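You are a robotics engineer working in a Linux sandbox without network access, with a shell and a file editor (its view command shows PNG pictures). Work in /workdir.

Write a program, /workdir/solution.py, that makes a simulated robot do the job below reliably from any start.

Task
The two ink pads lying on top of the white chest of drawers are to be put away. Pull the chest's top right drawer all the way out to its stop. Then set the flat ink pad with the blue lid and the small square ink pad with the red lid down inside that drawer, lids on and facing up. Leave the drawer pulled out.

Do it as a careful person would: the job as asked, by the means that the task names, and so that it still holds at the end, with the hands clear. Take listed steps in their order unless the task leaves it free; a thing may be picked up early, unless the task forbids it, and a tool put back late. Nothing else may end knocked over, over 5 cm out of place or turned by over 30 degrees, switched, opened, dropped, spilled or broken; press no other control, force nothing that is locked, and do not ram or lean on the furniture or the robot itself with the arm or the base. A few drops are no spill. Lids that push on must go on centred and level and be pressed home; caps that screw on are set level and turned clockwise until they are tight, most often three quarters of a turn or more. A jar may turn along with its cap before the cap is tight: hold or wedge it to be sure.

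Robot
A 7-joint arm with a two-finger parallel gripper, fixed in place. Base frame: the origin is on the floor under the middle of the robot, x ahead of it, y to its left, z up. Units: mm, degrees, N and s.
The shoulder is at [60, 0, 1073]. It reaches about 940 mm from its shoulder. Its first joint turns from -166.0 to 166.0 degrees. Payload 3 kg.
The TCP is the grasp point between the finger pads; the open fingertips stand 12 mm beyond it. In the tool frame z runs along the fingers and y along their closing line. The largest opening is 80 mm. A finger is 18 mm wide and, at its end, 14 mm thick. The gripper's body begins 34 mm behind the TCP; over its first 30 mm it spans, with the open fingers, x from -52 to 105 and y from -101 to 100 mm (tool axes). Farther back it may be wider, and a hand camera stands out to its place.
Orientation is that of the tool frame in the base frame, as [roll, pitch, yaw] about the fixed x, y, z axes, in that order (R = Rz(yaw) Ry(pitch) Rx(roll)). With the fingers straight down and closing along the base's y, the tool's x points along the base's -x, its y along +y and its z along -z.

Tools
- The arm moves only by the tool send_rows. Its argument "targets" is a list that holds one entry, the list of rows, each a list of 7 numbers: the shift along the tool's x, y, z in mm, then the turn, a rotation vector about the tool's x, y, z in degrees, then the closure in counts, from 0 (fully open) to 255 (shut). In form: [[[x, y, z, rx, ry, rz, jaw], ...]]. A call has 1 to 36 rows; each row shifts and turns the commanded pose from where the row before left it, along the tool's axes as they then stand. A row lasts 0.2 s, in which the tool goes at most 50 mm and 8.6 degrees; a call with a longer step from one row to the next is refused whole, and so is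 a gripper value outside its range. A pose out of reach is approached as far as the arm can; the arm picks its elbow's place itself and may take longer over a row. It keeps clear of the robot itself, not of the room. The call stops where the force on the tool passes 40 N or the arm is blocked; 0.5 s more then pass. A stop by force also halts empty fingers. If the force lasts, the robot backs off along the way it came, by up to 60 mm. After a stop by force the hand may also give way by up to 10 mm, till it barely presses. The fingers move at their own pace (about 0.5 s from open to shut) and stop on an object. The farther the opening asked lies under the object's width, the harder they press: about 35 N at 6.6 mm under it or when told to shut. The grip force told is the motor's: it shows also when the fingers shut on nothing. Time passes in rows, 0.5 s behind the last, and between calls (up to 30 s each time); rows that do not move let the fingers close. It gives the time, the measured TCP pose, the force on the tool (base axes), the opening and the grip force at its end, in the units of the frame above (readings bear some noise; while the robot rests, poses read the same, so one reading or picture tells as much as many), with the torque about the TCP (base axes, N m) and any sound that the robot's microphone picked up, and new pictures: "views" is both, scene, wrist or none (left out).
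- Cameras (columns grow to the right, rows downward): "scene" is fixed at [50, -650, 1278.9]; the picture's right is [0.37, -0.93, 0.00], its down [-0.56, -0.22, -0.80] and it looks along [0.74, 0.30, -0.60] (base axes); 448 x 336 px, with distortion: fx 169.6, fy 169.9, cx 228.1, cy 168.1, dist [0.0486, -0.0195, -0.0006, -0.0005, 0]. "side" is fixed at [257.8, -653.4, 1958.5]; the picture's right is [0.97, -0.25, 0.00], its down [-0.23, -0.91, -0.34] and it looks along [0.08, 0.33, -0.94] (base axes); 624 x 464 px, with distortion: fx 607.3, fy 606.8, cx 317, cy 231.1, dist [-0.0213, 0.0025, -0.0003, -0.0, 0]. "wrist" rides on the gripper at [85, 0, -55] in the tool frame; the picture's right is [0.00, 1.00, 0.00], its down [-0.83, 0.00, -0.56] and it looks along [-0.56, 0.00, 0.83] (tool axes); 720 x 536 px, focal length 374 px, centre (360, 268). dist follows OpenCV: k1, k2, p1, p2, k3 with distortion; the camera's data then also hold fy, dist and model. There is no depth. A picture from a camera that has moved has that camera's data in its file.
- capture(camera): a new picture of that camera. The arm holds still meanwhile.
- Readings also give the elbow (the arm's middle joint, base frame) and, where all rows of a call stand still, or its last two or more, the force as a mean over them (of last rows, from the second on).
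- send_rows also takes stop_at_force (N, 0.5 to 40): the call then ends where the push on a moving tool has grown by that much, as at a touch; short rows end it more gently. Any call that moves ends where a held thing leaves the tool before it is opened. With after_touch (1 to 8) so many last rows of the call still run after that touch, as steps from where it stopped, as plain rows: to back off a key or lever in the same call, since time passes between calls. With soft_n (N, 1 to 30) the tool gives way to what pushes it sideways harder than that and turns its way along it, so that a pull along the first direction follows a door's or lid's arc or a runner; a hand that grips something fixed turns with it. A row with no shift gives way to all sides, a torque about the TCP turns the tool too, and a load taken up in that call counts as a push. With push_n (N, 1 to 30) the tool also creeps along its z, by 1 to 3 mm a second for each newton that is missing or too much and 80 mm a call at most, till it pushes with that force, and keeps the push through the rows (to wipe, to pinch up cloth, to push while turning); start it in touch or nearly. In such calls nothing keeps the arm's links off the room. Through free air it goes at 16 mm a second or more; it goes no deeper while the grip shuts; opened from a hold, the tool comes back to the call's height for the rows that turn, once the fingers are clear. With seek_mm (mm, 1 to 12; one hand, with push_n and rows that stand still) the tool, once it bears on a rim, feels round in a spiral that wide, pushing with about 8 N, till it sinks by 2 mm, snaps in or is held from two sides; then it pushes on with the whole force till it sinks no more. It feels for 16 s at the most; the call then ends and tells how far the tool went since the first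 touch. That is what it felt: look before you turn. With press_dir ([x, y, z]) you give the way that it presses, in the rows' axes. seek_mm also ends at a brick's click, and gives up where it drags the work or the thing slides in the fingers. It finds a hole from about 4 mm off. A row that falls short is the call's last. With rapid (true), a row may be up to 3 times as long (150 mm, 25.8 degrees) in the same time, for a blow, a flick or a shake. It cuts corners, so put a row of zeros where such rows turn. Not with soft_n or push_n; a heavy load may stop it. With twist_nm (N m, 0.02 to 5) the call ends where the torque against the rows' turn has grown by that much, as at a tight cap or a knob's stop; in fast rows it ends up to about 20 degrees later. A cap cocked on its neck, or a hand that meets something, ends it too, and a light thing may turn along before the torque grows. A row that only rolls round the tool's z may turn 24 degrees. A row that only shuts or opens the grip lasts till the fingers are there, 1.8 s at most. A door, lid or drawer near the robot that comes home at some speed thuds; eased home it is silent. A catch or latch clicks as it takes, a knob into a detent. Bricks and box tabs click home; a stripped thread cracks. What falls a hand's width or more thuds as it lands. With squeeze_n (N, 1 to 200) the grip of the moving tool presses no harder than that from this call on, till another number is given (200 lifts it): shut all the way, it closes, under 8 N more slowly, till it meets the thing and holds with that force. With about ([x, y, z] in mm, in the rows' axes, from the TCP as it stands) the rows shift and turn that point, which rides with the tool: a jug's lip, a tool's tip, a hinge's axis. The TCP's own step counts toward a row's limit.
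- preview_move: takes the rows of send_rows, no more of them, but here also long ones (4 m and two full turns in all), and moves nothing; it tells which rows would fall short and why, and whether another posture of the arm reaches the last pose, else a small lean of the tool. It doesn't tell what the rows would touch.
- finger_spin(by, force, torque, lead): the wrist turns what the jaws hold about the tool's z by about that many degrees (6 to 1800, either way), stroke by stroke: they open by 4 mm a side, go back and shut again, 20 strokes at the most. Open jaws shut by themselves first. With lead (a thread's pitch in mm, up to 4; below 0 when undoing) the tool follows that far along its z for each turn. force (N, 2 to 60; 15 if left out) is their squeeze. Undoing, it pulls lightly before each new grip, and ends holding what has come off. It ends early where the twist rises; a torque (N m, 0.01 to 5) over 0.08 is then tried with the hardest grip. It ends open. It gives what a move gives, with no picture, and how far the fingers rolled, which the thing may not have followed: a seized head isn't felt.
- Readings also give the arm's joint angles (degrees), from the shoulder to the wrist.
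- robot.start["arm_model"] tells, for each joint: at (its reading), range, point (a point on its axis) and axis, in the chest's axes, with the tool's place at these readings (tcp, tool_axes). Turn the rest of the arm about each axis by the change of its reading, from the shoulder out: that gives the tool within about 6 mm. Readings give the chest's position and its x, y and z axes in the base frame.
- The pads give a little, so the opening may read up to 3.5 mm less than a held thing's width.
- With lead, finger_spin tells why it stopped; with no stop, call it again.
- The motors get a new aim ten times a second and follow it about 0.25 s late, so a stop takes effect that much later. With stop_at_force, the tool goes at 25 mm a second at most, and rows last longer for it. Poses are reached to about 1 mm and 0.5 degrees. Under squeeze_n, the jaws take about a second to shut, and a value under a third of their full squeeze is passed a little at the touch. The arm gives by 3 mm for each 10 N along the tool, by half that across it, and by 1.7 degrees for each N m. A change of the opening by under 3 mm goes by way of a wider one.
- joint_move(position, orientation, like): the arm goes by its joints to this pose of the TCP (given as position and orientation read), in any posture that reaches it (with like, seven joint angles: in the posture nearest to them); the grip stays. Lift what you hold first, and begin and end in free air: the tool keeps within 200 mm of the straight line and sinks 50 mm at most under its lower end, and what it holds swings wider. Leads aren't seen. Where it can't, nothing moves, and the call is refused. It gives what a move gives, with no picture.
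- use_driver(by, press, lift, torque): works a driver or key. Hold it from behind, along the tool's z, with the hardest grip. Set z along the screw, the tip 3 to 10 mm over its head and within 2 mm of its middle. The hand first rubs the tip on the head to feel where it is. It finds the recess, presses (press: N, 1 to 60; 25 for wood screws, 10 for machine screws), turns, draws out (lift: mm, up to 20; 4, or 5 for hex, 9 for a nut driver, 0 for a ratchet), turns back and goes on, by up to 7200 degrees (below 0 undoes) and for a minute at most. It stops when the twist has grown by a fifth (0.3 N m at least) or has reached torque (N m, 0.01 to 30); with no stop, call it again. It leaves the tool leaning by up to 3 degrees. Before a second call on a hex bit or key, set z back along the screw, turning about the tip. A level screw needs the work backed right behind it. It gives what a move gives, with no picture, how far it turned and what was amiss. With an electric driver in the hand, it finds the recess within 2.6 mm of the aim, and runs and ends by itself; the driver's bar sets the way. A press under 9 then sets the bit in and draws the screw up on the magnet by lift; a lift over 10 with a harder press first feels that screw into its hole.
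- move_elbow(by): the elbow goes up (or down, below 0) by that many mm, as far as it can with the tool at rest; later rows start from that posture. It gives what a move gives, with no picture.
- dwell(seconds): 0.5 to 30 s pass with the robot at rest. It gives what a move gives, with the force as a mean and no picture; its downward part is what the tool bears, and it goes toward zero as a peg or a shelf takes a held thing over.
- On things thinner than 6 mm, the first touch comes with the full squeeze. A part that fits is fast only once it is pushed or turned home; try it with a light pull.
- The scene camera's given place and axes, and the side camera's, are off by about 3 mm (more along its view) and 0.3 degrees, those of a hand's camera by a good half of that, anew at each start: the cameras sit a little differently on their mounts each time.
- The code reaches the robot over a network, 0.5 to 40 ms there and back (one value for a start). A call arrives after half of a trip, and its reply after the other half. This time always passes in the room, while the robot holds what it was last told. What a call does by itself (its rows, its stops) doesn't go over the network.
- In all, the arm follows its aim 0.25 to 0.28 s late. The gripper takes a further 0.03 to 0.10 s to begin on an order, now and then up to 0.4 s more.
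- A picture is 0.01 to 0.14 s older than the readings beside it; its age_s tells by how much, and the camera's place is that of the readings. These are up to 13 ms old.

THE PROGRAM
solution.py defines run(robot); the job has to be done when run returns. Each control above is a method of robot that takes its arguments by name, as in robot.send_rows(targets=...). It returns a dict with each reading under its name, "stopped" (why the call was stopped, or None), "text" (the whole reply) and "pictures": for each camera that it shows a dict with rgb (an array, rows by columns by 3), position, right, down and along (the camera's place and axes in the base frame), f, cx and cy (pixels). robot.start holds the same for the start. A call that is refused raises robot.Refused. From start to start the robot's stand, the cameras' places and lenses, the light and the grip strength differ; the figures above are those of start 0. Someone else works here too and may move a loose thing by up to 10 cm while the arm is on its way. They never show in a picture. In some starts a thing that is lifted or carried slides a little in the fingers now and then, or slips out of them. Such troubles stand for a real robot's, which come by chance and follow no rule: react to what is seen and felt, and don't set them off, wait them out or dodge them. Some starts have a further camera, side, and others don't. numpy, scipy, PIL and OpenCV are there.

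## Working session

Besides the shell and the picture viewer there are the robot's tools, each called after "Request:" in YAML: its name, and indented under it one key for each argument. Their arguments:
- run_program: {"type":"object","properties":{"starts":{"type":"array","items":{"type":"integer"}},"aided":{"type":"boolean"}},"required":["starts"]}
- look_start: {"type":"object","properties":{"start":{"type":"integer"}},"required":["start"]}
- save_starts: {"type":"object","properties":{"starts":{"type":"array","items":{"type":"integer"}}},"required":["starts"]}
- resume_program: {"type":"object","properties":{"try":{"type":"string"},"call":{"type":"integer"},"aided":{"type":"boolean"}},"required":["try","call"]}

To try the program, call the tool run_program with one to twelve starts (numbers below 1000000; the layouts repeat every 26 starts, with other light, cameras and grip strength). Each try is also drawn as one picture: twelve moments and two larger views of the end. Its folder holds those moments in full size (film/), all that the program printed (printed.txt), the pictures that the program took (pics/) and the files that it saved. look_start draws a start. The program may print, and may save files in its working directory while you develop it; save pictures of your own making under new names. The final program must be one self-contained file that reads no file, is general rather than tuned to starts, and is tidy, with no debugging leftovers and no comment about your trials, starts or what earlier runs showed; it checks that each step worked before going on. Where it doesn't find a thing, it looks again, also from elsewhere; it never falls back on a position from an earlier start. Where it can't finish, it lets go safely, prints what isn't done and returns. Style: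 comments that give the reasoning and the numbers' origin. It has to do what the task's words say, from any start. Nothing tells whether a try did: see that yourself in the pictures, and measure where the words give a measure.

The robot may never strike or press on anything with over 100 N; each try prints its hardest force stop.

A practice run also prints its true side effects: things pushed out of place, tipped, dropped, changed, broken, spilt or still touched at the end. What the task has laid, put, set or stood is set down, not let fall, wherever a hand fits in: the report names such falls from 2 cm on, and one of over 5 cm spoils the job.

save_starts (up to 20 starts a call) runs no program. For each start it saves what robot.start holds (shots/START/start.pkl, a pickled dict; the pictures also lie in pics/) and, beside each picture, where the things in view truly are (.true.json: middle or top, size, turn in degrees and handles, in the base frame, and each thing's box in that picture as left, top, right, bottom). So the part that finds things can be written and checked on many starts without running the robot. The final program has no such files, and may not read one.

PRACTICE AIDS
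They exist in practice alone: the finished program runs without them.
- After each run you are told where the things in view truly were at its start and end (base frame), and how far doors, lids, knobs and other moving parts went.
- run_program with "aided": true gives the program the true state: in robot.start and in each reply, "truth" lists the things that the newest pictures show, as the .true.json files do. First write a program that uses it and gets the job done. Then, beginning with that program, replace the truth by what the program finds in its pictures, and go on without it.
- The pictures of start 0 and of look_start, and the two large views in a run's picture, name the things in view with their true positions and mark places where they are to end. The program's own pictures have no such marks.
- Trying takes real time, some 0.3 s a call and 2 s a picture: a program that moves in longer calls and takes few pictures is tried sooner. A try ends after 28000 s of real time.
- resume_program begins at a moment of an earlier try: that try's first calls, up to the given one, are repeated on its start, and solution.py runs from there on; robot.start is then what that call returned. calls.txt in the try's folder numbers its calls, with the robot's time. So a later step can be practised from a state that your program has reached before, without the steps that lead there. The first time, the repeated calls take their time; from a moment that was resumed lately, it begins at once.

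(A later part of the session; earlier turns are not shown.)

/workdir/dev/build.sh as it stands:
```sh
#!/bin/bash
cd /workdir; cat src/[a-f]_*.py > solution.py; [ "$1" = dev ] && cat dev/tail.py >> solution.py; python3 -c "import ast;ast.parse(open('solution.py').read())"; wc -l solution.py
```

```bash
cd /workdir && dev/build.sh && wc -l solution.py && cat solution.py | sed -n 1,420p
```

```text
1125 solution.py
1125 solution.py
"""Put the two ink pads from the top of the chest of drawers into its top right drawer.

1. Find the chest by the outline of its white top and set up a frame on it.
2. Pull the drawer a third of the way by its handle.  A hand on the handle would run into the
   robot's own base further on, so the fingers then draw the front panel to the stop from above.
3. For each pad: look, slide it if it is out of reach or the fingers have no room beside it,
   pick it up, set it down by touch on free drawer floor, and press its lid home.  A pad that
   has been moved or has slipped from the fingers is looked for and fetched again.
4. Look again at the drawer and both pads, and mend what is not right.

Units are mm, degrees and N.  Places are given in the chest's frame (u, v, z): u points out of
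the chest's front, v to the right of someone facing it, z up from the floor.  u = 0 is the front
edge of the top and v = 0 the middle of the right-hand drawers.
"""
from collections import namedtuple
from functools import partial
from operator import attrgetter

import cv2
import numpy as np
from scipy.optimize import least_squares
from scipy.sparse import diags
from scipy.sparse.csgraph import dijkstra
from scipy.spatial.transform import Rotation

UP = np.array([0.0, 0.0, 1.0])

# The furniture, measured in hand-camera pictures taken from several known poses.
TOP_Z = 860.0                        # height of the chest's top
TOP_LEFT, TOP_RIGHT = -566.0, 194.0  # v of the top's side edges
TOP_DEPTH = 430.0
HANDLE = np.array([24.5, 0.0, 750.5])  # middle of the shut drawer's bar
BAR_THICKNESS = 12.0
PANEL_Z = 837.0                      # upper edge of the drawer's front panel
PANEL_INNER, PANEL_OUTER = -33.0, -14.0  # u of its two faces with the drawer shut
PANEL_HALF_WIDTH = 186.0
FRONT_WALL = -46.0                   # u of the box's inner front wall with the drawer shut
BOX_HALF_WIDTH = 138.0               # inside
RIM_Z, FLOOR_Z = 800.0, 699.0

# The hand, from the robot's description (tool axes, from the TCP).
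FINGER_TIP, FINGER_HALF_WIDTH, FINGER_THICKNESS = 12.0, 9.0, 14.0
MAX_OPENING = 80.0
HAND_HALF_SPAN, HAND_BACK, HAND_CAMERA = 101.0, 52.0, 105.0
SHOULDER = np.array([60.0, 0.0, 1073.0])
REACH = 795.0                        # of the upright hand, level from the shoulder (807 at most)
REACH_PER_DEGREE = 3.0               # gained by leaning the fingers outward, lost by the reverse
WRIST_RANGE = (-100.0, 205.0)        # the last joint's range, with some left for the elbow's swing

# The pads, measured like the furniture.  Hue limits are degrees on the colour circle.  The
# fingers open to `opening` round a pad and take it `offset` from its middle, toward the camera:
# that keeps the back of the hand off the drawer's front wall.
Pad = namedtuple("Pad", "name length width hue hue_spread opening offset")
BLUE = Pad("blue ink pad", 94.0, 68.0, 215.0, 20.0, 80.0, 8.0)
RED = Pad("red ink pad", 38.0, 38.0, 357.0, 13.0, 54.0, 0.0)
PAD_HEIGHT, LID_HEIGHT, CORNER_RADIUS = 20.0, 12.0, 6.0
GRIP_DEPTH = 6.5                     # TCP under the lid's top: the tips clear the surface by 1.5
CLEAR_Z = TOP_Z + 70.0               # the fingertips pass 25 over the things lying on the top


class Failure(Exception):
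    """A step that could not be done or made good."""


class Lost(Failure):
    """A thing that no view shows, so that trying again is of no use."""


def turn_z(degrees):
    return Rotation.from_euler("z", degrees, degrees=True).as_matrix()


def heading_of(vector):
    return float(np.degrees(np.arctan2(vector[1], vector[0])))


def tool_axes(reply):
    return Rotation.from_euler("xyz", reply["orientation"], degrees=True).as_matrix()


class Frame:
    """A level frame standing on the floor: its origin and heading in the base frame."""

    def __init__(self, origin=(0.0, 0.0), heading=0.0):
        self.origin = np.array([origin[0], origin[1], 0.0])
        self.heading = heading
        self.axes = turn_z(heading)

    def to_base(self, point):
        return self.origin + np.asarray(point, float) @ self.axes.T

    def from_base(self, point):
        return (np.asarray(point, float) - self.origin) @ self.axes

    def moved(self, du, dv, turn=0.0):
        return Frame(self.to_base([du, dv, 0.0]), self.heading + turn)


# ---------------------------------------------------------------------------------- pictures

class View:
    """One picture with its camera.  In a hand-camera picture the fingers are masked out."""

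    def __init__(self, reply, camera, mount=None):
        data = reply["pictures"][camera]
        self.rgb = np.ascontiguousarray(data["rgb"])
        self.position = np.array(data["position"], float)
        self.axes = np.array([data["right"], data["down"], data["along"]], float)
        self.focal = np.array([data["f"], data.get("fy", data["f"])])
        # OpenCV puts a pixel's middle at whole numbers, the camera data at halves.
        self.centre = np.array([data["cx"], data["cy"]]) - 0.5
        self.distortion = data.get("dist")
        self.clear = np.ones(self.rgb.shape[:2], np.uint8)
        if camera == "wrist":
            if mount is not None:
                self.position = reply["position"] + tool_axes(reply) @ mount
            self._mask_fingers(reply)

    def _mask_fingers(self, reply):
        axes = tool_axes(reply)
        # Sections (z, half width, from y, to y) round a finger, which thickens toward the hand.
        sections = [(13, 10, -0.5, 15), (-10, 11, -0.5, 17), (-38, 13, 2, 32)]
        for side in (-1, 1):
            points = [(x, side * (reply["opening"] / 2 + y), z)
                      for z, half, *span in sections for x in (-half, half) for y in span]
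            pixels = self.project(reply["position"] + np.array(points) @ axes.T)
            cv2.fillConvexPoly(self.clear, cv2.convexHull(pixels.astype(np.int32)), 0)

    def project(self, points):
        """Pixels of base-frame points; those far outside the lens's field go far outside."""
        local = (points - self.position) @ self.axes.T
        depth = np.maximum(local[..., 2], 1e-3)
        x, y = (np.clip(local[..., i] / depth, -2, 2) for i in (0, 1))
        if self.distortion is not None:
            k1, k2, p1, p2, k3 = self.distortion
            r2 = np.minimum(x * x + y * y, 3.0)
            gain = 1 + r2 * (k1 + r2 * (k2 + r2 * k3))
            x, y = (x * gain + 2 * p1 * x * y + p2 * (r2 + 2 * x * x),
                    y * gain + 2 * p2 * x * y + p1 * (r2 + 2 * y * y))
        pixels = np.stack([x, y], -1) * self.focal + self.centre
        return np.where(local[..., 2:] > 1e-3, pixels, -1e3)

    def plan(self, image, frame, us, vs, z):
        """`image` redrawn on the level z (rows us, columns vs), and where that is in sight."""
        u, v = np.meshgrid(us, vs, indexing="ij")
        pixels = self.project(frame.to_base(np.stack([u, v, np.full(u.shape, z)], -1)))
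        pixels = pixels.astype(np.float32)
        seen = cv2.remap(self.clear.astype(np.float32), pixels, None, cv2.INTER_LINEAR) > 0.99
        return cv2.remap(image.astype(np.float32), pixels, None, cv2.INTER_LINEAR), seen

    def whiteness(self):
        """The darkest colour channel, with the picture's white things at about 1."""
        darkest = self.rgb.min(axis=2).astype(np.float32)
        return darkest / max(np.percentile(darkest[self.clear > 0], 95), 1.0)

    def hsv(self):
        """Hue (degrees), saturation and value (0 to 1), with the grain smoothed."""
        smooth = cv2.GaussianBlur(self.rgb.astype(np.float32) / 255, (0, 0), 0.7)
        return cv2.split(cv2.cvtColor(smooth, cv2.COLOR_RGB2HSV))


def measure_mount(reply):
    """Where the hand camera really sits in the tool frame, from the open fingertips, or None.

    The given place is off by some millimetres, mostly along the view.  The black tips are a
    known distance apart, so their distance in the picture gives the depth.
    """
    view = View(reply, "wrist")
    # Outline of the right tip in pixels from its middle, which is 4.5 mm outside the opening.
    outline = np.array([(-28, -51), (12, -51), (41, 2), (36, 3), (14, 44), (-19, 44), (-28, 18),
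                        (-26, 10), (-35, 1), (-38, -15), (-35, -31), (-30, -36), (-32, -44)])
    half_gap, middle_z = reply["opening"] / 2 + 4.5, 1.0
    shade = np.log(np.clip(view.rgb.max(axis=2), 30, 130).astype(np.float32))
    found = []
    for side in (-1, 1):
        inside = np.zeros((121, 121), np.uint8)
        cv2.fillPoly(inside, [(outline * (side, 1) + 60).astype(np.int32)], 1)
        inner, outer = (op(inside, np.ones((11, 11))) != inside for op in (cv2.erode, cv2.dilate))
        template = (outer / outer.sum() - inner / inner.sum()).astype(np.float32)
        expected = reply["position"] + tool_axes(reply) @ (0, side * half_gap, middle_z)
        left, top = np.round(view.project(expected)).astype(int) - 85
        match = cv2.matchTemplate(shade[top:top + 171, left:left + 171], template, cv2.TM_CCORR)
        _, contrast, _, (x, y) = cv2.minMaxLoc(cv2.GaussianBlur(match, (0, 0), 1.5))
        if contrast < 0.3:
            return None
        found.append((left + x + 60, top + y + 60))
    left, right = (np.array(found) - view.centre) / view.focal
    if abs(left[1] - right[1]) > 0.015:
        return None
    to_middle = np.append((left + right) / 2, 1.0) * 2 * half_gap / (right[0] - left[0])
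    return (0, 0, middle_z) - to_middle @ view.axes @ tool_axes(reply)


def fall_across(white, seen, axis, gap):
    """How much whiteness falls over +-gap cells along an axis; 0 where that is not in sight."""
    both = np.roll(seen, gap, axis) & np.roll(seen, -gap, axis)
    return np.where(both, np.roll(white, gap, axis) - np.roll(white, -gap, axis), 0.0)


def search_chest(views):
    """The chest's frame to about 2 cm: where the outline of a white top fits all views best."""
    cell = 5.0
    room = np.arange(-1700, 1700, cell)
    plans = []
    for view in views:
        white, seen = view.plan(cv2.GaussianBlur(view.whiteness(), (0, 0), 1.0),
                                Frame(), room, room, TOP_Z)
        plans.append(np.dstack([white, seen]).astype(np.float32))
    # The front faces the robot from within about an arm's length.
    us, vs = np.arange(-1400, -350, cell), np.arange(-900, 900, cell)
    grid = np.stack(np.meshgrid(us, vs, [0.0], indexing="ij"), -1)[:, :, 0]
    width, side = int((TOP_RIGHT - TOP_LEFT) / cell), int(0.7 * TOP_DEPTH / cell)
    summing = dict(normalize=False, borderType=cv2.BORDER_CONSTANT)
    best, best_score = None, -np.inf
    for heading in range(0, 360, 3):
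        frame = Frame(heading=heading)
        cells = ((frame.to_base(grid)[..., 1::-1] - room[0]) / cell).astype(np.float32)
        front, across = np.zeros((2, len(us), len(vs)))
        for plan in plans:
            white, seen = cv2.split(cv2.remap(plan, cells, None, cv2.INTER_LINEAR))
            seen = seen > 0.99
            seen[[0, 1, -2, -1]] = seen[:, [0, 1, -2, -1]] = False
            # Edges count only beside something white, and all clear ones count alike.
            bright = cv2.dilate(np.clip((white - 0.65) * 4, 0, 1), np.ones((5, 5)))
            front += np.clip(fall_across(white, seen, 0, 2), -0.2, 0.2) * bright
            across += np.clip(fall_across(white, seen, 1, 2), -0.2, 0.2) * bright
        # Each cell stands for the top's front right corner.
        sides = cv2.boxFilter(across, -1, (1, side), anchor=(0, side - 1), **summing)
        score = cv2.boxFilter(front, -1, (width, 1), anchor=(width - 1, 0), **summing) + sides
        score[:, width:] -= sides[:, :-width]
        row, column = np.unravel_index(score.argmax(), score.shape)
        if score[row, column] > best_score:
            best, best_score = frame.moved(us[row], vs[column] - TOP_RIGHT), score[row, column]
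    return best


def trace_edge(view, frame, along):
    """The top's edge that runs near u = 0 of `frame`, as the line u = offset + slope * v.

    Returns (offset, slope), or None where less than a third of the stretch shows that line.
    """
    across = np.arange(-40, 40, 0.5)         # twice what the rough search is off by
    white, seen = view.plan(view.whiteness(), frame, across, along, TOP_Z)
    seen[:6] = seen[-6:] = False
    white = cv2.GaussianBlur(white, (1, 0), sigmaX=0, sigmaY=2)
    # The lit top is over 0.65 white, and the shaded faces under its edge are 0.1 to 0.4 darker.
    fall = fall_across(white, seen, 0, 5) * (np.roll(white, 8, 0) > 0.65)
    found = fall.max(axis=0) > 0.08
    u, v = across[fall.argmax(axis=0)][found], along[found]
    if len(v) < len(along) / 3:
        return None
    # The median of the slopes between far-apart points is not swayed by things on the edge.
    half = len(v) // 2
    slope = np.median((u[-half:] - u[:half]) / (v[-half:] - v[:half]))
    on_line = np.abs(u - slope * v - np.median(u - slope * v)) < 2.0
    if on_line.sum() < len(along) / 3:
        return None
    slope, offset = np.polyfit(v[on_line], u[on_line], 1)
    return offset, slope


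def align_front(view, frame):
    """`frame` moved onto the top's front edge as this view shows it, or None."""
    for _ in range(2):
        line = trace_edge(view, frame, np.arange(TOP_LEFT + 10, TOP_RIGHT - 10, 4.0))
        if line is None:
            return None
        frame = frame.moved(line[0], 0.0, -np.degrees(np.arctan(line[1])))
    return frame


def align_side(view, frame):
    """`frame` moved along the front until the top's right edge fits this view, or None."""
    along = np.arange(10, 200, 2.0)
    line = trace_edge(view, frame.moved(0.0, TOP_RIGHT, 90.0), along)
    if line is None or abs(line[1]) > 0.05:  # not square to the front, so some other edge
        return None
    return frame.moved(0.0, line[0] + line[1] * along.mean())


def drawer_travel(view, frame):
    """How far the drawer is out, from the white upper edge of its front panel; None if unseen."""
    us, vs = np.arange(-10, 450, 0.5), np.arange(15 - PANEL_HALF_WIDTH, PANEL_HALF_WIDTH - 15, 3.0)
    white, seen = view.plan(view.whiteness(), frame, us, vs, PANEL_Z)
    seen[:6] = seen[-6:] = False
    thickness = int(2 * (PANEL_OUTER - PANEL_INNER))
    whole = seen & np.roll(seen, thickness + 5, 0) & np.roll(seen, -5, 0)
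    fall = fall_across(white, seen, 0, 5)
    rise = -np.roll(fall, thickness, 0)
    # The strip is brighter than what lies on either side of it over three quarters of its
    # length at least, which tells it from the shiny but shorter handles.
    strip = np.clip(fall, -0.3, 0.3) + np.clip(rise, -0.3, 0.3) + 0.3 * fall
    strip[(rise < 0.02) | (fall < 0.05) | (np.roll(white, thickness // 2, 0) < 0.6)] = 0.0
    score = np.array([np.percentile(row[ok], 25) if ok.sum() > len(vs) / 3 else 0.0
                      for row, ok in zip(strip, whole)])
    if score.max() < 0.2:
        return None
    return float(us[score > 0.97 * score.max()].mean() - PANEL_OUTER)


# A lid's pose: the middle of its upper face, its axes (columns: length, width, normal), and by
# how many mm its silhouette misses the picture on average.
Lid = namedtuple("Lid", "top axes misfit", defaults=[np.inf])
MISFIT = attrgetter("misfit")


def tilt_of(lid):
    return float(np.degrees(np.arccos(min(lid.axes[2, 2], 1.0))))


def lid_outline(pad):
    """Points round a lid with rounded corners and a bevel, from the middle of its upper face."""
    angles = np.radians(np.arange(0, 360, 15) + 7.5)
    ring = np.stack([np.cos(angles), np.sin(angles)], -1)
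    corners = np.sign(ring) * (np.array([pad.length, pad.width]) / 2 - CORNER_RADIUS)
    levels = [(0.0, 2.5), (-0.7, 0.7), (-2.5, 0.0), (-LID_HEIGHT, 0.0)]
    return np.vstack([np.c_[corners + (CORNER_RADIUS - inset) * ring, np.full(len(ring), z)]
                      for z, inset in levels])


def lid_blobs(view, pad):
    """The outlines (pixels) of the patches that have this pad's lid colour, largest first."""
    hue, saturation, value = view.hsv()
    chroma = saturation * value
    like = (np.abs((hue - pad.hue + 180) % 360 - 180) < pad.hue_spread) & (view.clear > 0)
    strong = (like & (saturation > 0.45) & (chroma > 0.1)).astype(np.uint8)
    # The lid's shaded sides have about half the chroma of its upper face and belong to it.
    nearby = cv2.dilate(cv2.blur(chroma * strong, (3, 3)), np.ones((31, 31)))
    mask = like & (saturation > 0.25) & (nearby > 0.1) & (chroma > 0.3 * nearby)
    mask = cv2.morphologyEx(mask.astype(np.uint8), cv2.MORPH_OPEN, np.ones((3, 3)))
    contours = cv2.findContours(mask, cv2.RETR_EXTERNAL, cv2.CHAIN_APPROX_NONE)[0]
    contours = sorted(contours, key=cv2.contourArea, reverse=True)[:5]
    return [contour[:, 0] for contour in contours if cv2.contourArea(contour) > 150]


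def fit_lid(view, frame, pad, blob, guess, free):
    """The lid `guess`, moved until its silhouette fits `blob`.

    `free` lists what may change: 0 to 2 shift along the lid's axes, 3 to 5 turn about them.
    Silhouettes are compared by how far they reach in 48 directions, leaving out those in
    which a finger or the picture's border cuts the blob off.
    """
    angles = np.radians(np.arange(0, 360, 7.5))
    directions = np.stack([np.cos(angles), np.sin(angles)])
    reach = blob @ directions
    uncut = cv2.erode(view.clear, np.ones((7, 7)), borderType=cv2.BORDER_CONSTANT, borderValue=0)
    ends = blob[reach.argmax(axis=0)]
    usable = uncut[ends[:, 1], ends[:, 0]] > 0
    if usable.sum() < 24:
        return guess
    reach = reach.max(axis=0)[usable] + 0.3      # outline pixels lie just inside the border
    outline = lid_outline(pad)
    mm_per_pixel = (frame.to_base(guess.top) - view.position) @ view.axes[2] / view.focal[0]

    def posed(values):
        change = np.zeros(6)
        change[free] = values
        turn = Rotation.from_rotvec(change[3:], degrees=True).as_matrix()
        return Lid(guess.top + guess.axes @ change[:3], guess.axes @ turn)

    def misfit(values):
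        lid = posed(values)
        pixels = view.project(frame.to_base(lid.top + outline @ lid.axes.T))
        return ((pixels @ directions[:, usable]).max(axis=0) - reach) * mm_per_pixel

    result = least_squares(misfit, np.zeros(len(free)), loss="soft_l1", f_scale=0.7, max_nfev=40)
    return posed(result.x)._replace(misfit=np.mean(np.abs(result.fun)))


def find_lids(view, frame, pad, level):
    """Lids like this pad's that face up on the surface at `level` or on a low thing, best first."""
    z = level + PAD_HEIGHT
    fits = []
    for blob in lid_blobs(view, pad):
        rays = np.c_[(blob - view.centre) / view.focal, np.ones(len(blob))] @ view.axes
        if rays[:, 2].max() > -0.2:
            continue
        points = frame.from_base(view.position + rays * ((z - view.position[2]) / rays[:, 2:]))
        (u, v), (a, b), angle = cv2.minAreaRect(points[:, :2].astype(np.float32))
        # A lid may be half hidden, or show its sides as well, which add much to the small one.
        if not 0.45 < a * b / (pad.length * pad.width) < 3.0:
            continue
        fit = partial(fit_lid, view, frame, pad, blob)
        flats = [fit(Lid(np.array([u, v, z]), turn_z(angle + turn)), [0, 1, 5]) for turn in (0, 90)]
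        flat = min(flats, key=MISFIT)
        free = min((fit(lid, list(range(6))) for lid in flats), key=MISFIT)
        # The pad counts as propped up only where that fits better by a pixel, and its lowest
        # corner is not under the surface.  Size tells the height to 4 % of the distance.
        distance = np.linalg.norm(frame.to_base(flat.top) - view.position)
        rise = free.top[2] - z
        lowest = rise - np.abs(free.axes[2, :2]) @ (pad.length, pad.width) / 2
        propped = (free.misfit < flat.misfit - distance / view.focal[0] and 3 < rise < 35
                   and lowest > -0.04 * distance and tilt_of(free) < 40)
        fits.append(free if propped else flat)
    # The right lid fits to within 1 mm, other things of its colour to several.
    return sorted((lid for lid in fits if lid.misfit < 1.3), key=MISFIT)


# ---------------------------------------------------------------------------------- planning

# Maps cover the front of the top and the open drawer: rows are u, columns are v.
CELL = 2.0
MAP_US, MAP_VS = np.arange(-300, 340, CELL), np.arange(TOP_LEFT, TOP_RIGHT, CELL)
MAP = np.stack(np.meshgrid(MAP_US, MAP_VS, indexing="ij"), -1)
MAP_U, MAP_V = MAP[..., 0], MAP[..., 1]


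def cell_of(point):
    return np.unravel_index(np.linalg.norm(MAP - point[:2], axis=-1).argmin(), MAP_U.shape)


def covered(offsets, heading, half_length, half_width):
    """Which of these offsets (u, v) lie in a rectangle whose length runs along `heading`."""
    local = np.abs(offsets @ turn_z(heading)[:2, :2])
    return (local[..., 0] <= half_length) & (local[..., 1] <= half_width)


def under_pad(offsets, pad, heading, margin=0.0):
    return covered(offsets, heading, pad.length / 2 + margin, pad.width / 2 + margin)
```

```bash
cd /workdir && sed -n 420,780p solution.py
```

```text
def under_fingers(offsets, pad, heading):
    offsets, inner = offsets - pad.offset * turn_z(heading)[:2, 0], pad.opening / 2
    return (covered(offsets, heading, FINGER_HALF_WIDTH, inner + FINGER_THICKNESS)
            & ~covered(offsets, heading, FINGER_HALF_WIDTH, inner))


def see_clutter(view, frame, level, surface):
    """Map of the coloured or very dark things on a white or grey `surface` (a mask)."""
    # The things about are 1 to 3 cm high, so the map is drawn at the height of their tops.
    rgb, seen = view.plan(cv2.blur(view.rgb, (3, 3)), frame, MAP_US, MAP_VS, level + 15)
    seen &= surface
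    if seen.sum() < 100:
        return np.zeros(seen.shape, bool)
    # The bare surface is the half with the least colour; it gives the camera's colour cast.
    colour = rgb.min(axis=2) / (rgb.max(axis=2) + 1)
    bare = np.median(rgb[seen & (colour >= np.median(colour[seen]))], axis=0)
    rgb /= np.maximum(bare, 1)
    return seen & ((rgb.min(axis=2) < 0.75 * rgb.max(axis=2)) | (rgb.max(axis=2) < 0.25))


def crowding(clutter, footprint, pad, heading, blur):
    """For every cell, the area (mm^2) of clutter under a footprint centred there.

    The clutter is blurred by `blur` mm, so that coming close to it costs something too.
    """
    span = np.arange(-66, 67, CELL)          # holds the larger pad and the fingers at any heading
    kernel = footprint(np.stack(np.meshgrid(span, span, indexing="ij"), -1), pad, heading)
    blurred = cv2.GaussianBlur(clutter.astype(np.float32), (0, 0), blur / CELL)
    return np.maximum(cv2.filter2D(blurred, -1, kernel.astype(np.float32)), 0) * CELL ** 2


def cheapest_ways(cost, start):
    """Summed cost per mm from the cell `start` to every cell, and each cell's forerunner."""
    columns = cost.shape[1]
    steps = {1: 1.0, columns: 1.0, columns - 1: 2 ** 0.5, columns + 1: 2 ** 0.5}
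    flat = cost.ravel()
    graph = diags([(flat[:-k] + flat[k:]) / 2 * length * CELL for k, length in steps.items()],
                  list(steps), format="csr")
    total, before = dijkstra(graph, directed=False, return_predecessors=True,
                             indices=np.ravel_multi_index(start, cost.shape))
    return total.reshape(cost.shape), before


def wrist_turn(point, heading, shoulder):
    """The hand's heading counted from the way to the shoulder: about minus the last joint."""
    # The count wraps round in the part of the circle that the joint does not reach.
    return (heading - heading_of(shoulder - point) + 135) % 360 - 135


def plan_grasp(pad, lid, clutter, allowed, hand_fits, shoulder):
    """The heading to take a pad with, and the way to slide it first (empty if there is no need).

    `allowed` tells where the pad's middle may be, hand_fits(heading, margin) where the hand can
    take it.  Costs are counted in mm of sliding.  Clutter weighs so much that a detour of some
    centimetres is better than an overlap of one millimetre.
    """
    yaw, here = heading_of(lid.axes[:, 0]), cell_of(lid.top)
    clutter = clutter & ~under_pad(MAP - lid.top[:2], pad, yaw, margin=5.0)
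    in_the_way = crowding(clutter, under_pad, pad, yaw, 2.0)
    sliding, before = cheapest_ways(1 + in_the_way / 10 + 100 * ~allowed, here)
    best = (np.inf, None, None)
    for heading in yaw + np.arange(0, 360, 90 if pad.length == pad.width else 180):
        turn = wrist_turn(lid.top, heading, shoulder)
        if not WRIST_RANGE[0] < turn < WRIST_RANGE[1]:
            continue
        # A slide costs 60 to begin with, and has to end well inside the hand's range.
        cost = np.where(allowed & hand_fits(heading, 6.0), 60 + sliding + in_the_way / 2, np.inf)
        cost[here] = 0.0 if hand_fits(heading, REACH_PER_DEGREE * tilt_of(lid))[here] else np.inf
        cost += 6 * crowding(clutter, under_fingers, pad, heading, 2.0)
        # Best is the heading that is needed in the drawer, with both fingertips equally high.
        cost += abs(turn - 180) / 20 + 100 * abs(lid.axes[:, 2] @ turn_z(heading)[:, 1])
        if cost.min() < best[0]:
            best = (cost.min(), heading, cost.argmin())
    _, heading, cell = best
    if heading is None:
        raise Failure(f"there is no place where the hand can take the {pad.name}")
    way = [cell]
    while before[way[-1]] >= 0:
        way.append(before[way[-1]])
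    if len(way) == 1:
        return heading, []
    corners = cv2.approxPolyDP(MAP.reshape(-1, 2)[way[::-1]].astype(np.float32), 3.0, False)
    return heading, list(corners[1:, 0])


# ---------------------------------------------------------------------------------- the arm

ROWS_PER_CALL = 36


def pointing_down(heading, lean=0.0):
    """Tool axes with x toward `heading` and the fingers down, swung that way by `lean`."""
    swing = Rotation.from_euler("y", -lean, degrees=True).as_matrix()
    return turn_z(heading) @ swing @ np.diag([1.0, -1.0, -1.0])


class Arm:
    """The robot's controls, with poses given in `frame`."""

    def __init__(self, robot):
        self.robot, self.reply = robot, robot.start
        self.frame = Frame()
        self.mount = measure_mount(robot.start)
        self.jaw = 0
        self.lid_loose = False   # a lid pops as it comes loose and snaps as it goes home

    @property
    def point(self):
        return self.frame.from_base(self.reply["position"])

    @property
    def axes(self):
        return self.frame.axes.T @ tool_axes(self.reply)

    @property
    def shoulder(self):
        return self.frame.from_base(SHOULDER)

    @property
    def opening(self):
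        return self.reply["opening"]

    @property
    def holding(self):
        return self.reply["finger_force"] > 5 and self.opening > 5

    def _send(self, rows, **options):
        """Returns why the rows were stopped, or None."""
        self.reply = self.robot.send_rows(targets=[rows], **options)
        heard = str(self.reply.get("heard"))
        if "pop" in heard or "snap" in heard:
            self.lid_loose = heard.rfind("pop") > heard.rfind("snap")
        return self.reply["stopped"]

    def _rest(self, rows=1, **options):
        return self._send([[0] * 6 + [self.jaw]] * rows, **options)

    def look(self):
        self._rest(views="wrist")
        return View(self.reply, "wrist", self.mount)

    def _rows(self, point, axes, step):
        """Rows for a straight line.  The hand turns the way round that its last joint allows."""
        ends = [(self.point, self.axes), (point, self.axes if axes is None else axes)]
        shoulder = self.shoulder
        headings = [heading_of(shoulder - p) + wrist_turn(p, heading_of(a[:, 0]), shoulder)
                    for p, a in ends]
        turn = headings[1] - headings[0]
        first, last = (turn_z(-heading) @ a for heading, (_, a) in zip(headings, ends))
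        swing = Rotation.from_matrix(first.T @ last).as_rotvec(degrees=True)
        shift = point - self.point
        # A row may turn by 8.6 degrees.
        count = int(max(np.linalg.norm(shift) / step, (abs(turn) + np.linalg.norm(swing)) / 8)) + 1
        poses = [turn_z(headings[0] + turn * t) @ first
                 @ Rotation.from_rotvec(swing * t, degrees=True).as_matrix()
                 for t in np.linspace(0, 1, count + 1)]
        return [[*(a.T @ shift / count).tolist(),
                 *Rotation.from_matrix(a.T @ b).as_rotvec(degrees=True).tolist(), self.jaw]
                for a, b in zip(poses, poses[1:])]

    def _go(self, point, axes, step, **options):
        """Send the rows for a straight line; returns why they were stopped, or None."""
        rows = self._rows(np.asarray(point, float), axes, step)
        for first in range(0, len(rows), ROWS_PER_CALL):
            if self._send(rows[first:first + ROWS_PER_CALL], **options):
                return self.reply["stopped"]
        return None

    def move(self, point, axes=None, step=40.0, within=6.0):
        """Go through free air, correcting for the arm's sag until it is `within` that many mm."""
        axes = self.axes if axes is None else axes
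        for _ in range(3):
            stopped = self._go(point, axes, step)
            if stopped:
                raise Failure(f"a move was stopped: {stopped}")
            miss = np.linalg.norm(self.point - point)
            if miss < within:
                break
        if miss > 15.0:          # far more than sag explains
            raise Failure("a pose was out of reach")

    def lift(self, height):
        if self.point[2] < height:
            self.move([*self.point[:2], height], step=25.0)

    def feel(self, point, force, step=3.0):
        """Go slowly toward `point`; tells whether the hand met something on the way."""
        return bool(self._go(point, None, step, stop_at_force=force))

    def press(self, force, shift=(0.0, 0.0)):
        """Keep pressing down with this force, at rest or while going by `shift` (u, v)."""
        options = dict(push_n=force, press_dir=(self.axes.T @ -UP).tolist())
        if np.any(shift):
            stopped = self._go(self.point + [*shift, 0.0], None, 4.0, **options)
        else:
            stopped = self._rest(4, **options)
        if stopped:
            raise Failure(f"pressing was stopped: {stopped}")

    def grip(self, opening):
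        self.jaw = round(255 * (1 - opening / MAX_OPENING))
        if self._rest():         # a jolt halts the fingers on their way
            self._rest()

    def raise_elbow(self):
        """Bring the elbow back into the upright plane through shoulder and hand.

        Left alone it creeps sideways from move to move, until joints run into their limits.
        """
        joints = self.reply["joint angles"]
        if abs(joints[2]) < 20:
            return
        position = self.reply["position"]
        like = [heading_of(position - SHOULDER), 0, 0, joints[3], 0, *joints[5:]]
        try:
            self.reply = self.robot.joint_move(position=position, like=like,
                                               orientation=self.reply["orientation"])
        except self.robot.Refused:
            self.reply = self.robot.move_elbow(by=300)


# ---------------------------------------------------------------------------------- the job

# The hand's body stays this far off the drawer's walls: twice what sight and arm are off by.
WALL_GAP = 8.0
# Down to this height of the TCP the hand's body (34 behind it) is clear of the box's rim.
ABOVE_BOX_Z = RIM_Z - 20.0
# From this travel on, the leaning hand fits between the top's edge and the drawer's panel.
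PANEL_IN_REACH = 125.0
# A touch is six times the force reading's noise.  A lid snaps home under 12 N.  Under 5 N a
# rubber fingertip holds on a lid better than the pad does on the furniture.
TOUCH, PRESS_HOME, PRESS_TO_SLIDE = 3.0, 12.0, 5.0
# A pad that gives no trouble takes 3 to 5 rounds of looking and acting.
ROUNDS_PER_PAD = 16
DRAWER = "drawer"


def level_under(point):
    return TOP_Z if point[0] < 0 else FLOOR_Z


def lies_flat(lid):
    return lid.top[2] < level_under(lid.top) + PAD_HEIGHT + 1


class Job:
    def __init__(self, robot):
        self.arm = Arm(robot)
        self.travel = 0.0         # how far the drawer is out
        self.seen_at_stop = 0.0   # the travel that the camera showed with the drawer at its stop
        self.last_seen = {}       # pad -> the middle of its lid
        self.bumps = []           # maps of where the fingers met something unseen

    # The chest and its drawer

    def find_chest(self):
        """Give the arm the chest's frame: roughly from all cameras, then finely from near by."""
        arm = self.arm
        views = [View(arm.reply, camera, arm.mount) for camera in arm.reply["pictures"]]
        middle = [-TOP_DEPTH / 2, (TOP_LEFT + TOP_RIGHT) / 2, TOP_Z]
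        # Only the hand turns until the chest is found, as a wall may be near.  Its camera looks
        # against the tool's x.
        headings = [heading_of(arm.point - search_chest(views).to_base(middle))]
        headings += [heading_of(SHOULDER - arm.point) + turn for turn in (-60, 0, 60, 130, 190)]
        for heading in headings:
            arm.move(arm.point, pointing_down(heading))
            views.append(arm.look())
            frame = align_front(views[-1], search_chest(views))
            if frame:
                break
        else:
            raise Failure("the chest of drawers was not found")
        arm.frame = frame
        self.survey()
        # Each of these places has the top's front right corner in view from 25 to 35 cm.
        for point in ([60, 20, 1050], [100, 90, 1080], [60, -60, 1120]):
            arm.move(point, pointing_down(0))
            view = arm.look()
            frame = align_front(view, arm.frame)
            frame = frame and align_side(view, frame)
            if frame:
                arm.frame = frame
                return
        raise Failure("the corner of the chest's top was not seen")

    def survey(self):
        """Look from where the whole top fits in the picture, and note where the pads lie."""
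        arm = self.arm
        arm.lift(CLEAR_Z)
        arm.move([150, (TOP_LEFT + TOP_RIGHT) / 2, 1170], pointing_down(0))
        view = arm.look()
        if not self.travel:
            arm.frame = align_front(view, arm.frame) or arm.frame
        for pad in (BLUE, RED):
            self.spot_lid(view, pad, TOP_Z)

    def see_drawer(self):
        """A view of the drawer over its whole travel, and the travel that it shows (or None)."""
        self.arm.lift(CLEAR_Z)
        self.arm.move([210, 0, 1040], pointing_down(0, 13))
        self.arm.raise_elbow()
        view = self.arm.look()
        return view, drawer_travel(view, self.arm.frame)

    def open_drawer(self):
        """Look and pull by turns, until the drawer is seen to stay where its stop was felt."""
        at_stop = False
        for _ in range(7):
            seen = self.see_drawer()[1]
            # Sight and touch agree to half a centimetre.
            if at_stop and seen and seen > self.travel - 10:
                self.seen_at_stop = seen
                return
            # The panel of a drawer that is nearly shut is hidden under the top.
            self.travel = seen or self.travel
            try:
                if self.travel < PANEL_IN_REACH:
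                    self.pull_handle()
                else:
                    at_stop = self.pull_panel()
            except Failure as trouble:
                print(f"Pulling the drawer again: {trouble}.")
        raise Failure("the drawer did not come out to its stop")

    def pull_handle(self):
        """Draw the drawer out by its bar until the hand fits between the top and the panel."""
        arm = self.arm
        # The jaws close from above and below.  The hand comes 30 degrees from the side away
        # from the shoulder and 10 from above, which leaves the wrist room in front of the base.
        side = 1 if arm.shoulder[1] < 0 else -1
        level = turn_z(30 * side) @ [[0, 0, -1], [-side, 0, 0], [0, side, 0]]
        axes = Rotation.from_euler("y", -10, degrees=True).as_matrix() @ level
        bar, along = HANDLE + [self.travel, 0, 0], axes[:, 2]
        arm.grip(MAX_OPENING)
        # The hand tips over while it is above the top's level and its half span in front of it.
        arm.move([bar[0] + 120, 0, 950], pointing_down(0))
        arm.move([bar[0] + 90, 30 * side, 900], axes)
        arm.move(bar - 50 * along, axes, within=2.0)
        try:
            if arm.feel(bar + 2 * along, 8, step=5.0):
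                raise Failure("the fingers met something before the handle")
            # Centred and closing in two steps, neither finger strikes the bar.
            arm.move(bar + 2 * along, axes, within=1.0)
            arm.grip(BAR_THICKNESS + 8)
            arm.grip(0)
            if abs(arm.opening - BAR_THICKNESS) > 4:
                raise Failure("the fingers missed the handle")
            start = arm.point
            arm.feel(start + [PANEL_IN_REACH + 15 - self.travel, 0, 0], 30, step=5.0)
            self.travel += arm.point[0] - start[0]
        finally:
            arm.grip(MAX_OPENING)
            arm.move(arm.point - 35 * along, step=20.0)
            arm.move([arm.point[0] + 10, 20 * side, 950])

    def pull_panel(self):
        """Hook the shut fingers behind the panel and pull; tells whether the stop was felt."""
        arm = self.arm
        # Leaning the fingers toward the robot keeps the wrist away from the shoulder.
```

```bash
cd /workdir && sed -n 780,1125p solution.py
```

```text
        # Leaning the fingers toward the robot keeps the wrist away from the shoulder.
        axes = pointing_down(0, 12)
        tip = (axes @ [FINGER_HALF_WIDTH, 0, FINGER_TIP])[0]
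        depth = PANEL_Z - 12                 # the fingertips stay above the rim of the box
        u = self.travel + PANEL_INNER - tip - 10
        arm.grip(0)
        arm.move([u, 0, PANEL_Z + 55], axes, within=2.0)
        if arm.feel([u, 0, depth], 5, step=5.0):
            raise Failure("the fingers met something behind the panel")
        # The runners take 10 N at most.  A real stop holds in the same place a second time.
        # No drawer comes out as far as the chest is deep.
        at_stop = False
        for _ in range(4):
            held = arm.feel([TOP_DEPTH + PANEL_INNER - 40, 0, depth], 20, step=8.0)
            before, self.travel = self.travel, arm.point[0] + tip - PANEL_INNER
            arm.move(arm.point - [10, 0, 0])
            at_stop = held and self.travel < before + 3
            if at_stop or not held:
                break
        arm.grip(MAX_OPENING)
        return at_stop

    # Where pads and hand may be

    def surface(self, level, margin):
        """Map of the top, or of the drawer's floor in front of it, `margin` in from the edges."""
        if level == TOP_Z:
            us, vs = (-TOP_DEPTH, 0.0), (TOP_LEFT, TOP_RIGHT)
        else:
            us, vs = (0.0, self.travel + FRONT_WALL), (-BOX_HALF_WIDTH, BOX_HALF_WIDTH)
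        return ((us[0] + margin <= MAP_U) & (MAP_U <= us[1] - margin)
                & (vs[0] + margin <= MAP_V) & (MAP_V <= vs[1] - margin))

    def clutter(self, view, level):
        return see_clutter(view, self.arm.frame, level, self.surface(level, 4.0))

    def hand_fits(self, pad, level, heading, margin):
        """Map of where the pad's middle may be for the upright hand to hold it so."""
        axes = turn_z(heading)[:2, :2]
        tcp = MAP + pad.offset * axes[:, 0]
        corners = [axes @ (x, y) for x in (-HAND_BACK, HAND_CAMERA)
                   for y in (-HAND_HALF_SPAN, HAND_HALF_SPAN)]
        low, high = tcp + np.min(corners, axis=0), tcp + np.max(corners, axis=0)
        if level == TOP_Z:
            # A wall stands beyond the top's left edge.
            reached = np.linalg.norm(tcp - self.arm.shoulder[:2], axis=-1) < REACH - margin
            return reached & (low[..., 1] > TOP_LEFT + margin)
        # The hand is down in the box then, and its camera has to clear the top's edge.
        side = BOX_HALF_WIDTH - WALL_GAP - margin
        front = self.travel + FRONT_WALL - WALL_GAP - margin
        return ((low[..., 0] > 30) & (high[..., 0] < front)
                & (low[..., 1] > -side) & (high[..., 1] < side))

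    def within_box(self, point):
        """The place nearest to `point` where the hand fits in the drawer with heading 180."""
        side = BOX_HALF_WIDTH - WALL_GAP - HAND_HALF_SPAN - 4
        front = self.travel + FRONT_WALL - WALL_GAP - HAND_BACK
        return np.clip(point, [30 + HAND_CAMERA, -side, FLOOR_Z], [front, side, np.inf])

    def choose_spot(self, pad, side):
        """The place on the drawer's floor with most room for the pad and the opening fingers.

        The hand needs the drawer's length behind it for its camera (heading 180).  Among equal
        places the one farthest to `side` is taken, which leaves room for the other pad.
        """
        view = self.see_drawer()[0]
        taken = self.clutter(view, FLOOR_Z) | ~self.surface(FLOOR_Z, 0.0)
        cost = sum(crowding(taken, shape, pad, 180.0, 5.0) for shape in (under_pad, under_fingers))
        cost = np.where(self.hand_fits(pad, FLOOR_Z, 180.0, 4.0), cost - side * MAP_V / 20, np.inf)
        # Through the blur, a neighbour that all but touches the pad makes about 150 mm^2.
        if cost.min() > 150:
            raise Failure(f"there is no free place for the {pad.name} in the drawer")
        return MAP.reshape(-1, 2)[cost.argmin()]

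    def room_beside(self, pad, lid, view, side):
        """How far the pad can slide toward this side of the drawer, with 30 to spare."""
        yaw = heading_of(lid.axes[:, 0])
        taken = self.clutter(view, FLOOR_Z) & ~under_pad(MAP - lid.top[:2], pad, yaw, margin=10.0)
        in_the_way = crowding(taken | ~self.surface(FLOOR_Z, 0.0), under_pad, pad, yaw, 2.0)
        free = 0.0
        while (in_the_way[cell_of(lid.top + [0, side * (free + 30), 0])] < 60
               and free < BOX_HALF_WIDTH):
            free += CELL
        # A finger's breadth is not worth a slide.
        return free if free >= FINGER_THICKNESS else 0.0

    # Finding a pad

    def spot_lid(self, view, pad, level):
        """The pad's lid if this view shows it on the top or in the drawer, as `level` says."""
        for lid in find_lids(view, self.arm.frame, pad, level):
            if self.surface(level, 0.0)[cell_of(lid.top)]:
                self.last_seen[pad] = lid.top
                return lid
        return None

    def look_down(self, point):
        """A view from above of this point of the top or the drawer."""
        arm = self.arm
        arm.lift(CLEAR_Z)
        if level_under(point) == FLOOR_Z:
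            arm.move(self.within_box([point[0] - 20, 0, CLEAR_Z]), pointing_down(180))
        else:
            # A lean of 34 degrees points the camera straight down and puts it 40 beyond the TCP.
            outward = (point - arm.shoulder)[:2]
            distance = np.linalg.norm(outward)
            tcp = arm.shoulder[:2] + outward * min(distance - 40, REACH + 40) / distance
            arm.move([*tcp, TOP_Z + 140], pointing_down(heading_of(outward), 34))
        return arm.look()

    def places_to_look(self, pad):
        """Where it was last seen, where wide views show it now, and then all along the top."""
        if pad in self.last_seen:
            yield self.last_seen.pop(pad)
        if self.spot_lid(self.see_drawer()[0], pad, FLOOR_Z) is None:
            self.survey()
        if pad in self.last_seen:
            yield self.last_seen.pop(pad)
        for v in (-100, -350, 100):          # each view from above spans about 400
            yield np.array([-100, v, TOP_Z])

    def locate(self, pad):
        """The pad's lid and the view that shows it."""
        self.arm.lift(CLEAR_Z)
        self.arm.grip(MAX_OPENING)
        for point in self.places_to_look(pad):
            view = self.look_down(point)
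            lid = self.spot_lid(view, pad, level_under(point))
            if lid:
                return lid, view
        raise Lost(f"the {pad.name} was not found lying lid up")

    def hover(self, pad, lid, offset, axes):
        """Hold the TCP over lid.top + offset and look again, for the pad may have been moved."""
        point = lid.top + offset + 45 * UP   # from here the fingers do not hide the lid yet
        if level_under(point) == FLOOR_Z:
            self.arm.move([*point[:2], CLEAR_Z], axes)
        self.arm.move([*point[:2], max(point[2], ABOVE_BOX_Z)], axes, within=3.0)
        now = self.spot_lid(self.arm.look(), pad, level_under(lid.top))
        if now is None or np.linalg.norm((now.top - lid.top)[:2]) > 10:
            raise Failure(f"the {pad.name} is no longer where it was")
        return now

    # Handling a pad

    def touch_lid(self, pad, goal):
        """Come down until a fingertip rests on the lid, which should be with the TCP at `goal`."""
        arm = self.arm
        arm.move([*goal[:2], max(goal[2] + 12, ABOVE_BOX_Z)], step=20.0, within=1.5)
        # A lid without its pad would be 8 lower.
        if not arm.feel(goal - 7 * UP, TOUCH) or arm.point[2] > goal[2] + 7:
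            raise Failure(f"the lid of the {pad.name} was not felt where it was seen")

    def slide(self, pad, lid, way):
        """On the top, press a loose lid home and draw the pad along `way` under the fingertips."""
        arm = self.arm
        outward = (lid.top - arm.shoulder)[:2]
        lean = np.clip((np.linalg.norm(outward) - REACH + 20) / REACH_PER_DEGREE, 0, 40)
        axes = pointing_down(heading_of(outward), lean)
        # Leaning fingers touch with the edge of their tips.
        offset = -axes @ [-FINGER_HALF_WIDTH * min(lean / 5, 1), 0, FINGER_TIP]
        lid = self.hover(pad, lid, offset, axes)
        arm.grip(0)
        self.touch_lid(pad, lid.top + offset)
        if arm.lid_loose:
            arm.press(PRESS_HOME)
            arm.lid_loose = False
        for point in way:
            arm.press(PRESS_TO_SLIDE, point + offset[:2] - arm.point[:2])
        self.last_seen[pad] = arm.point - offset

    def pick(self, pad, lid, heading):
        """Close the fingers on the pad, square to its lid and with about this heading."""
        arm = self.arm
        lid = self.hover(pad, lid, pad.offset * turn_z(heading)[:, 0], pointing_down(heading))
        axes = lid.axes @ pointing_down(90 * round((heading - heading_of(lid.axes[:, 0])) / 90))
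        goal, along = lid.top + axes @ [pad.offset, 0, GRIP_DEPTH], axes[:, 2]
        arm.grip(pad.opening)
        # The hand goes by touch from where its tips are 7 over the lid.
        arm.move(goal - max(26, ABOVE_BOX_Z - goal[2]) * along, axes, step=20.0, within=1.0)
        # Under the lid only 8 mm of the body show, so the tips go right down to the surface,
        # and then just clear of it, for they would jam on it in closing.  Beside a tilted pad
        # the lower finger meets the surface earlier.
        if not arm.feel(goal + 5 * along, TOUCH):
            arm.move(goal, within=1.5)
        elif (goal - arm.point) @ along < (3 if lies_flat(lid) else 6):
            arm.move(arm.point - 1.5 * along)
        else:
            self.bumps.append(under_fingers(MAP - lid.top[:2], pad, heading))
            raise Failure(f"a finger met something beside the {pad.name}")
        arm.grip(0)
        # The fingers' rubber gives, so the opening reads a little under the pad's width.
        if abs(arm.opening - pad.width + 1) > 3.5:
            raise Failure(f"the fingers did not close on the {pad.name}")
        if arm.lid_loose:
            raise Failure(f"the lid of the {pad.name} came loose in the grip")

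    def slippage(self, pad):
        """How far the pad is seen to have slid in the fingers, along the tool's x and z."""
        arm = self.arm
        view = arm.look()
        gripped = Lid(arm.point - arm.axes @ [pad.offset, 0, GRIP_DEPTH], arm.axes * [1, -1, -1])
        fits = [fit_lid(view, arm.frame, pad, blob, gripped, [0, 2])
                for blob in lid_blobs(view, pad)]
        lid = min((lid for lid in fits if lid.misfit < 2), key=MISFIT, default=gripped)
        return (arm.axes.T @ (lid.top - gripped.top))[[0, 2]]

    def carry(self, pad, spot):
        """Lift the pad, take it low over the top and then over the drawer, and set it down."""
        arm = self.arm
        height = arm.point[2] + 2 * PAD_HEIGHT   # it passes 20 over the other pad
        tcp = spot - [pad.offset, 0]
        arm.lift(height)
        # The fingertips have to reach past the lid, or they hold nothing but that.
        if self.slippage(pad)[1] > GRIP_DEPTH + FINGER_TIP - LID_HEIGHT or arm.lid_loose:
            raise Failure(f"the {pad.name} is not firm in the fingers")
        if level_under(arm.point) == TOP_Z:
            # The pad stays wholly over the top, near its front edge, until it is wholly
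            # between the drawer's sides; so it is never over the bare floor.
            lane, gate = -(BLUE.width / 2 + 12), BOX_HALF_WIDTH - BLUE.length / 2 - 12
            upright = pointing_down(heading_of(arm.axes[:, 0]))
            for v in (arm.point[1], np.clip(arm.point[1], -gate, gate)):
                arm.move([lane, v, height], upright, step=30.0)
        else:
            arm.lift(CLEAR_Z)                # the hand has no room to turn in the box
        arm.move([*tcp, arm.point[2]], pointing_down(180), step=30.0)
        arm.move([*tcp, ABOVE_BOX_Z], pointing_down(180), step=30.0, within=1.5)
        tcp[0] += self.slippage(pad)[0]
        if not arm.feel(self.within_box([*tcp, FLOOR_Z + 8]), TOUCH):
            raise Failure(f"the {pad.name} did not come to stand")
        if arm.holding:
            arm.grip(pad.opening)

    def let_go(self):
        """Set down whatever the hand holds, right below it or where it fits in the drawer."""
        arm = self.arm
        if not arm.holding:
            return
        if level_under(arm.point) == FLOOR_Z and arm.point[2] > RIM_Z:
            arm.move(self.within_box(arm.point), pointing_down(180), step=20.0)
        arm.feel([*arm.point[:2], level_under(arm.point) + 8], TOUCH)
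        arm.grip(min(arm.opening + 16, MAX_OPENING))

    def press_home(self, pad, lid, shift):
        """In the drawer, press the lid home and slide the pad by up to `shift` along v."""
        arm = self.arm
        # One finger of the open hand gets farther to the side than the hand's middle can.
        finger = (MAX_OPENING + FINGER_THICKNESS) / 2
        goal = self.within_box(lid.top + [0, -np.sign(shift) * finger, FINGER_TIP])
        aside = abs(goal[1] - lid.top[1])
        if aside > finger + pad.width / 3 or abs(goal[0] - lid.top[0]) > pad.width / 3:
            return                           # no finger gets near the lid's middle
        arm.move([*goal[:2], CLEAR_Z], pointing_down(180))
        arm.grip(np.clip(2 * aside - FINGER_THICKNESS, 0, MAX_OPENING))
        self.touch_lid(pad, goal)
        arm.press(PRESS_HOME)
        arm.lid_loose = False
        if shift:
            arm.press(PRESS_TO_SLIDE, (self.within_box(goal + [0, shift, 0]) - goal)[:2])

    def fetch(self, pad, lid, view, side):
        """Bring a pad into the drawer, or first slide it to where the hand can take it."""
        arm = self.arm
        level = level_under(lid.top)
        # What a pad is propped on is lower than the fingertips go, unless they find otherwise.
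        clutter = self.clutter(view, level) & bool(lies_flat(lid) or self.bumps)
        clutter = np.any([clutter, *self.bumps], axis=0)
        # With its middle 24 from the edge, even the blue pad has five sixths on the top.
        heading, way = plan_grasp(pad, lid, clutter, self.surface(TOP_Z, 24.0),
                                  partial(self.hand_fits, pad, level), arm.shoulder)
        if level == TOP_Z and (way or arm.lid_loose):
            self.slide(pad, lid, way)
            return
        spot = self.choose_spot(pad, side)
        self.pick(pad, lid, heading)
        try:
            self.carry(pad, spot)
        finally:
            self.last_seen[pad] = arm.point

    def put_away(self, pad, make_room):
        """Look, do the one thing that is needed next, and look again; tells whether it is in.

        The hand can only set a pad down near the drawer's middle, so to make room for the
        other one it then slides the pad aside.
        """
        side = -1 if pad is BLUE else 1
        self.bumps, presses = [], 0
        for _ in range(ROUNDS_PER_PAD):
            try:
                lid, view = self.locate(pad)
                if level_under(lid.top) == TOP_Z or not lies_flat(lid):
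                    self.fetch(pad, lid, view, side)
                    continue
                shift = side * self.room_beside(pad, lid, view, side) if make_room else 0.0
                if presses >= (3 if shift else 1):
                    return True
                self.press_home(pad, lid, shift)
                presses += 1
            except Lost as trouble:
                print(f"Going on without it: {trouble}.")
                break
            except Failure as trouble:
                print(f"Trying again: {trouble}.")
                self.let_go()
        return False

    # The whole job

    def check(self):
        """What a last look shows to be undone.  Two looks at the drawer agree to 1 mm."""
        view, seen = self.see_drawer()
        undone = [pad for pad in (BLUE, RED) if not self.spot_lid(view, pad, FLOOR_Z)]
        return undone if seen and seen > self.seen_at_stop - 3 else [DRAWER] + undone

    def withdraw(self):
        """Leave nothing in the fingers, and the hand clear of everything."""
        for step in (self.let_go, partial(self.arm.lift, CLEAR_Z)):
            try:
                step()
            except (Failure, self.arm.robot.Refused) as trouble:
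                print(f"While withdrawing: {trouble}.")


def run(robot):
    job = Job(robot)
    undone = [DRAWER, BLUE, RED]
    try:
        job.find_chest()
        for _ in range(2):
            if DRAWER in undone:
                job.open_drawer()
                undone.remove(DRAWER)
            for pad in list(undone):
                if job.put_away(pad, make_room=len(undone) > 1):
                    undone.remove(pad)
            undone += [thing for thing in job.check() if thing not in undone]
            if not undone:
                print("Both ink pads lie in the drawer, and the drawer is out at its stop.")
                return
    except (Failure, robot.Refused) as trouble:
        print(f"Giving up: {trouble}.")
        job.withdraw()
    for thing in undone:
        task = "pulling the drawer out" if thing == DRAWER else f"putting the {thing.name} away"
        print(f"Not done: {task}.")
```

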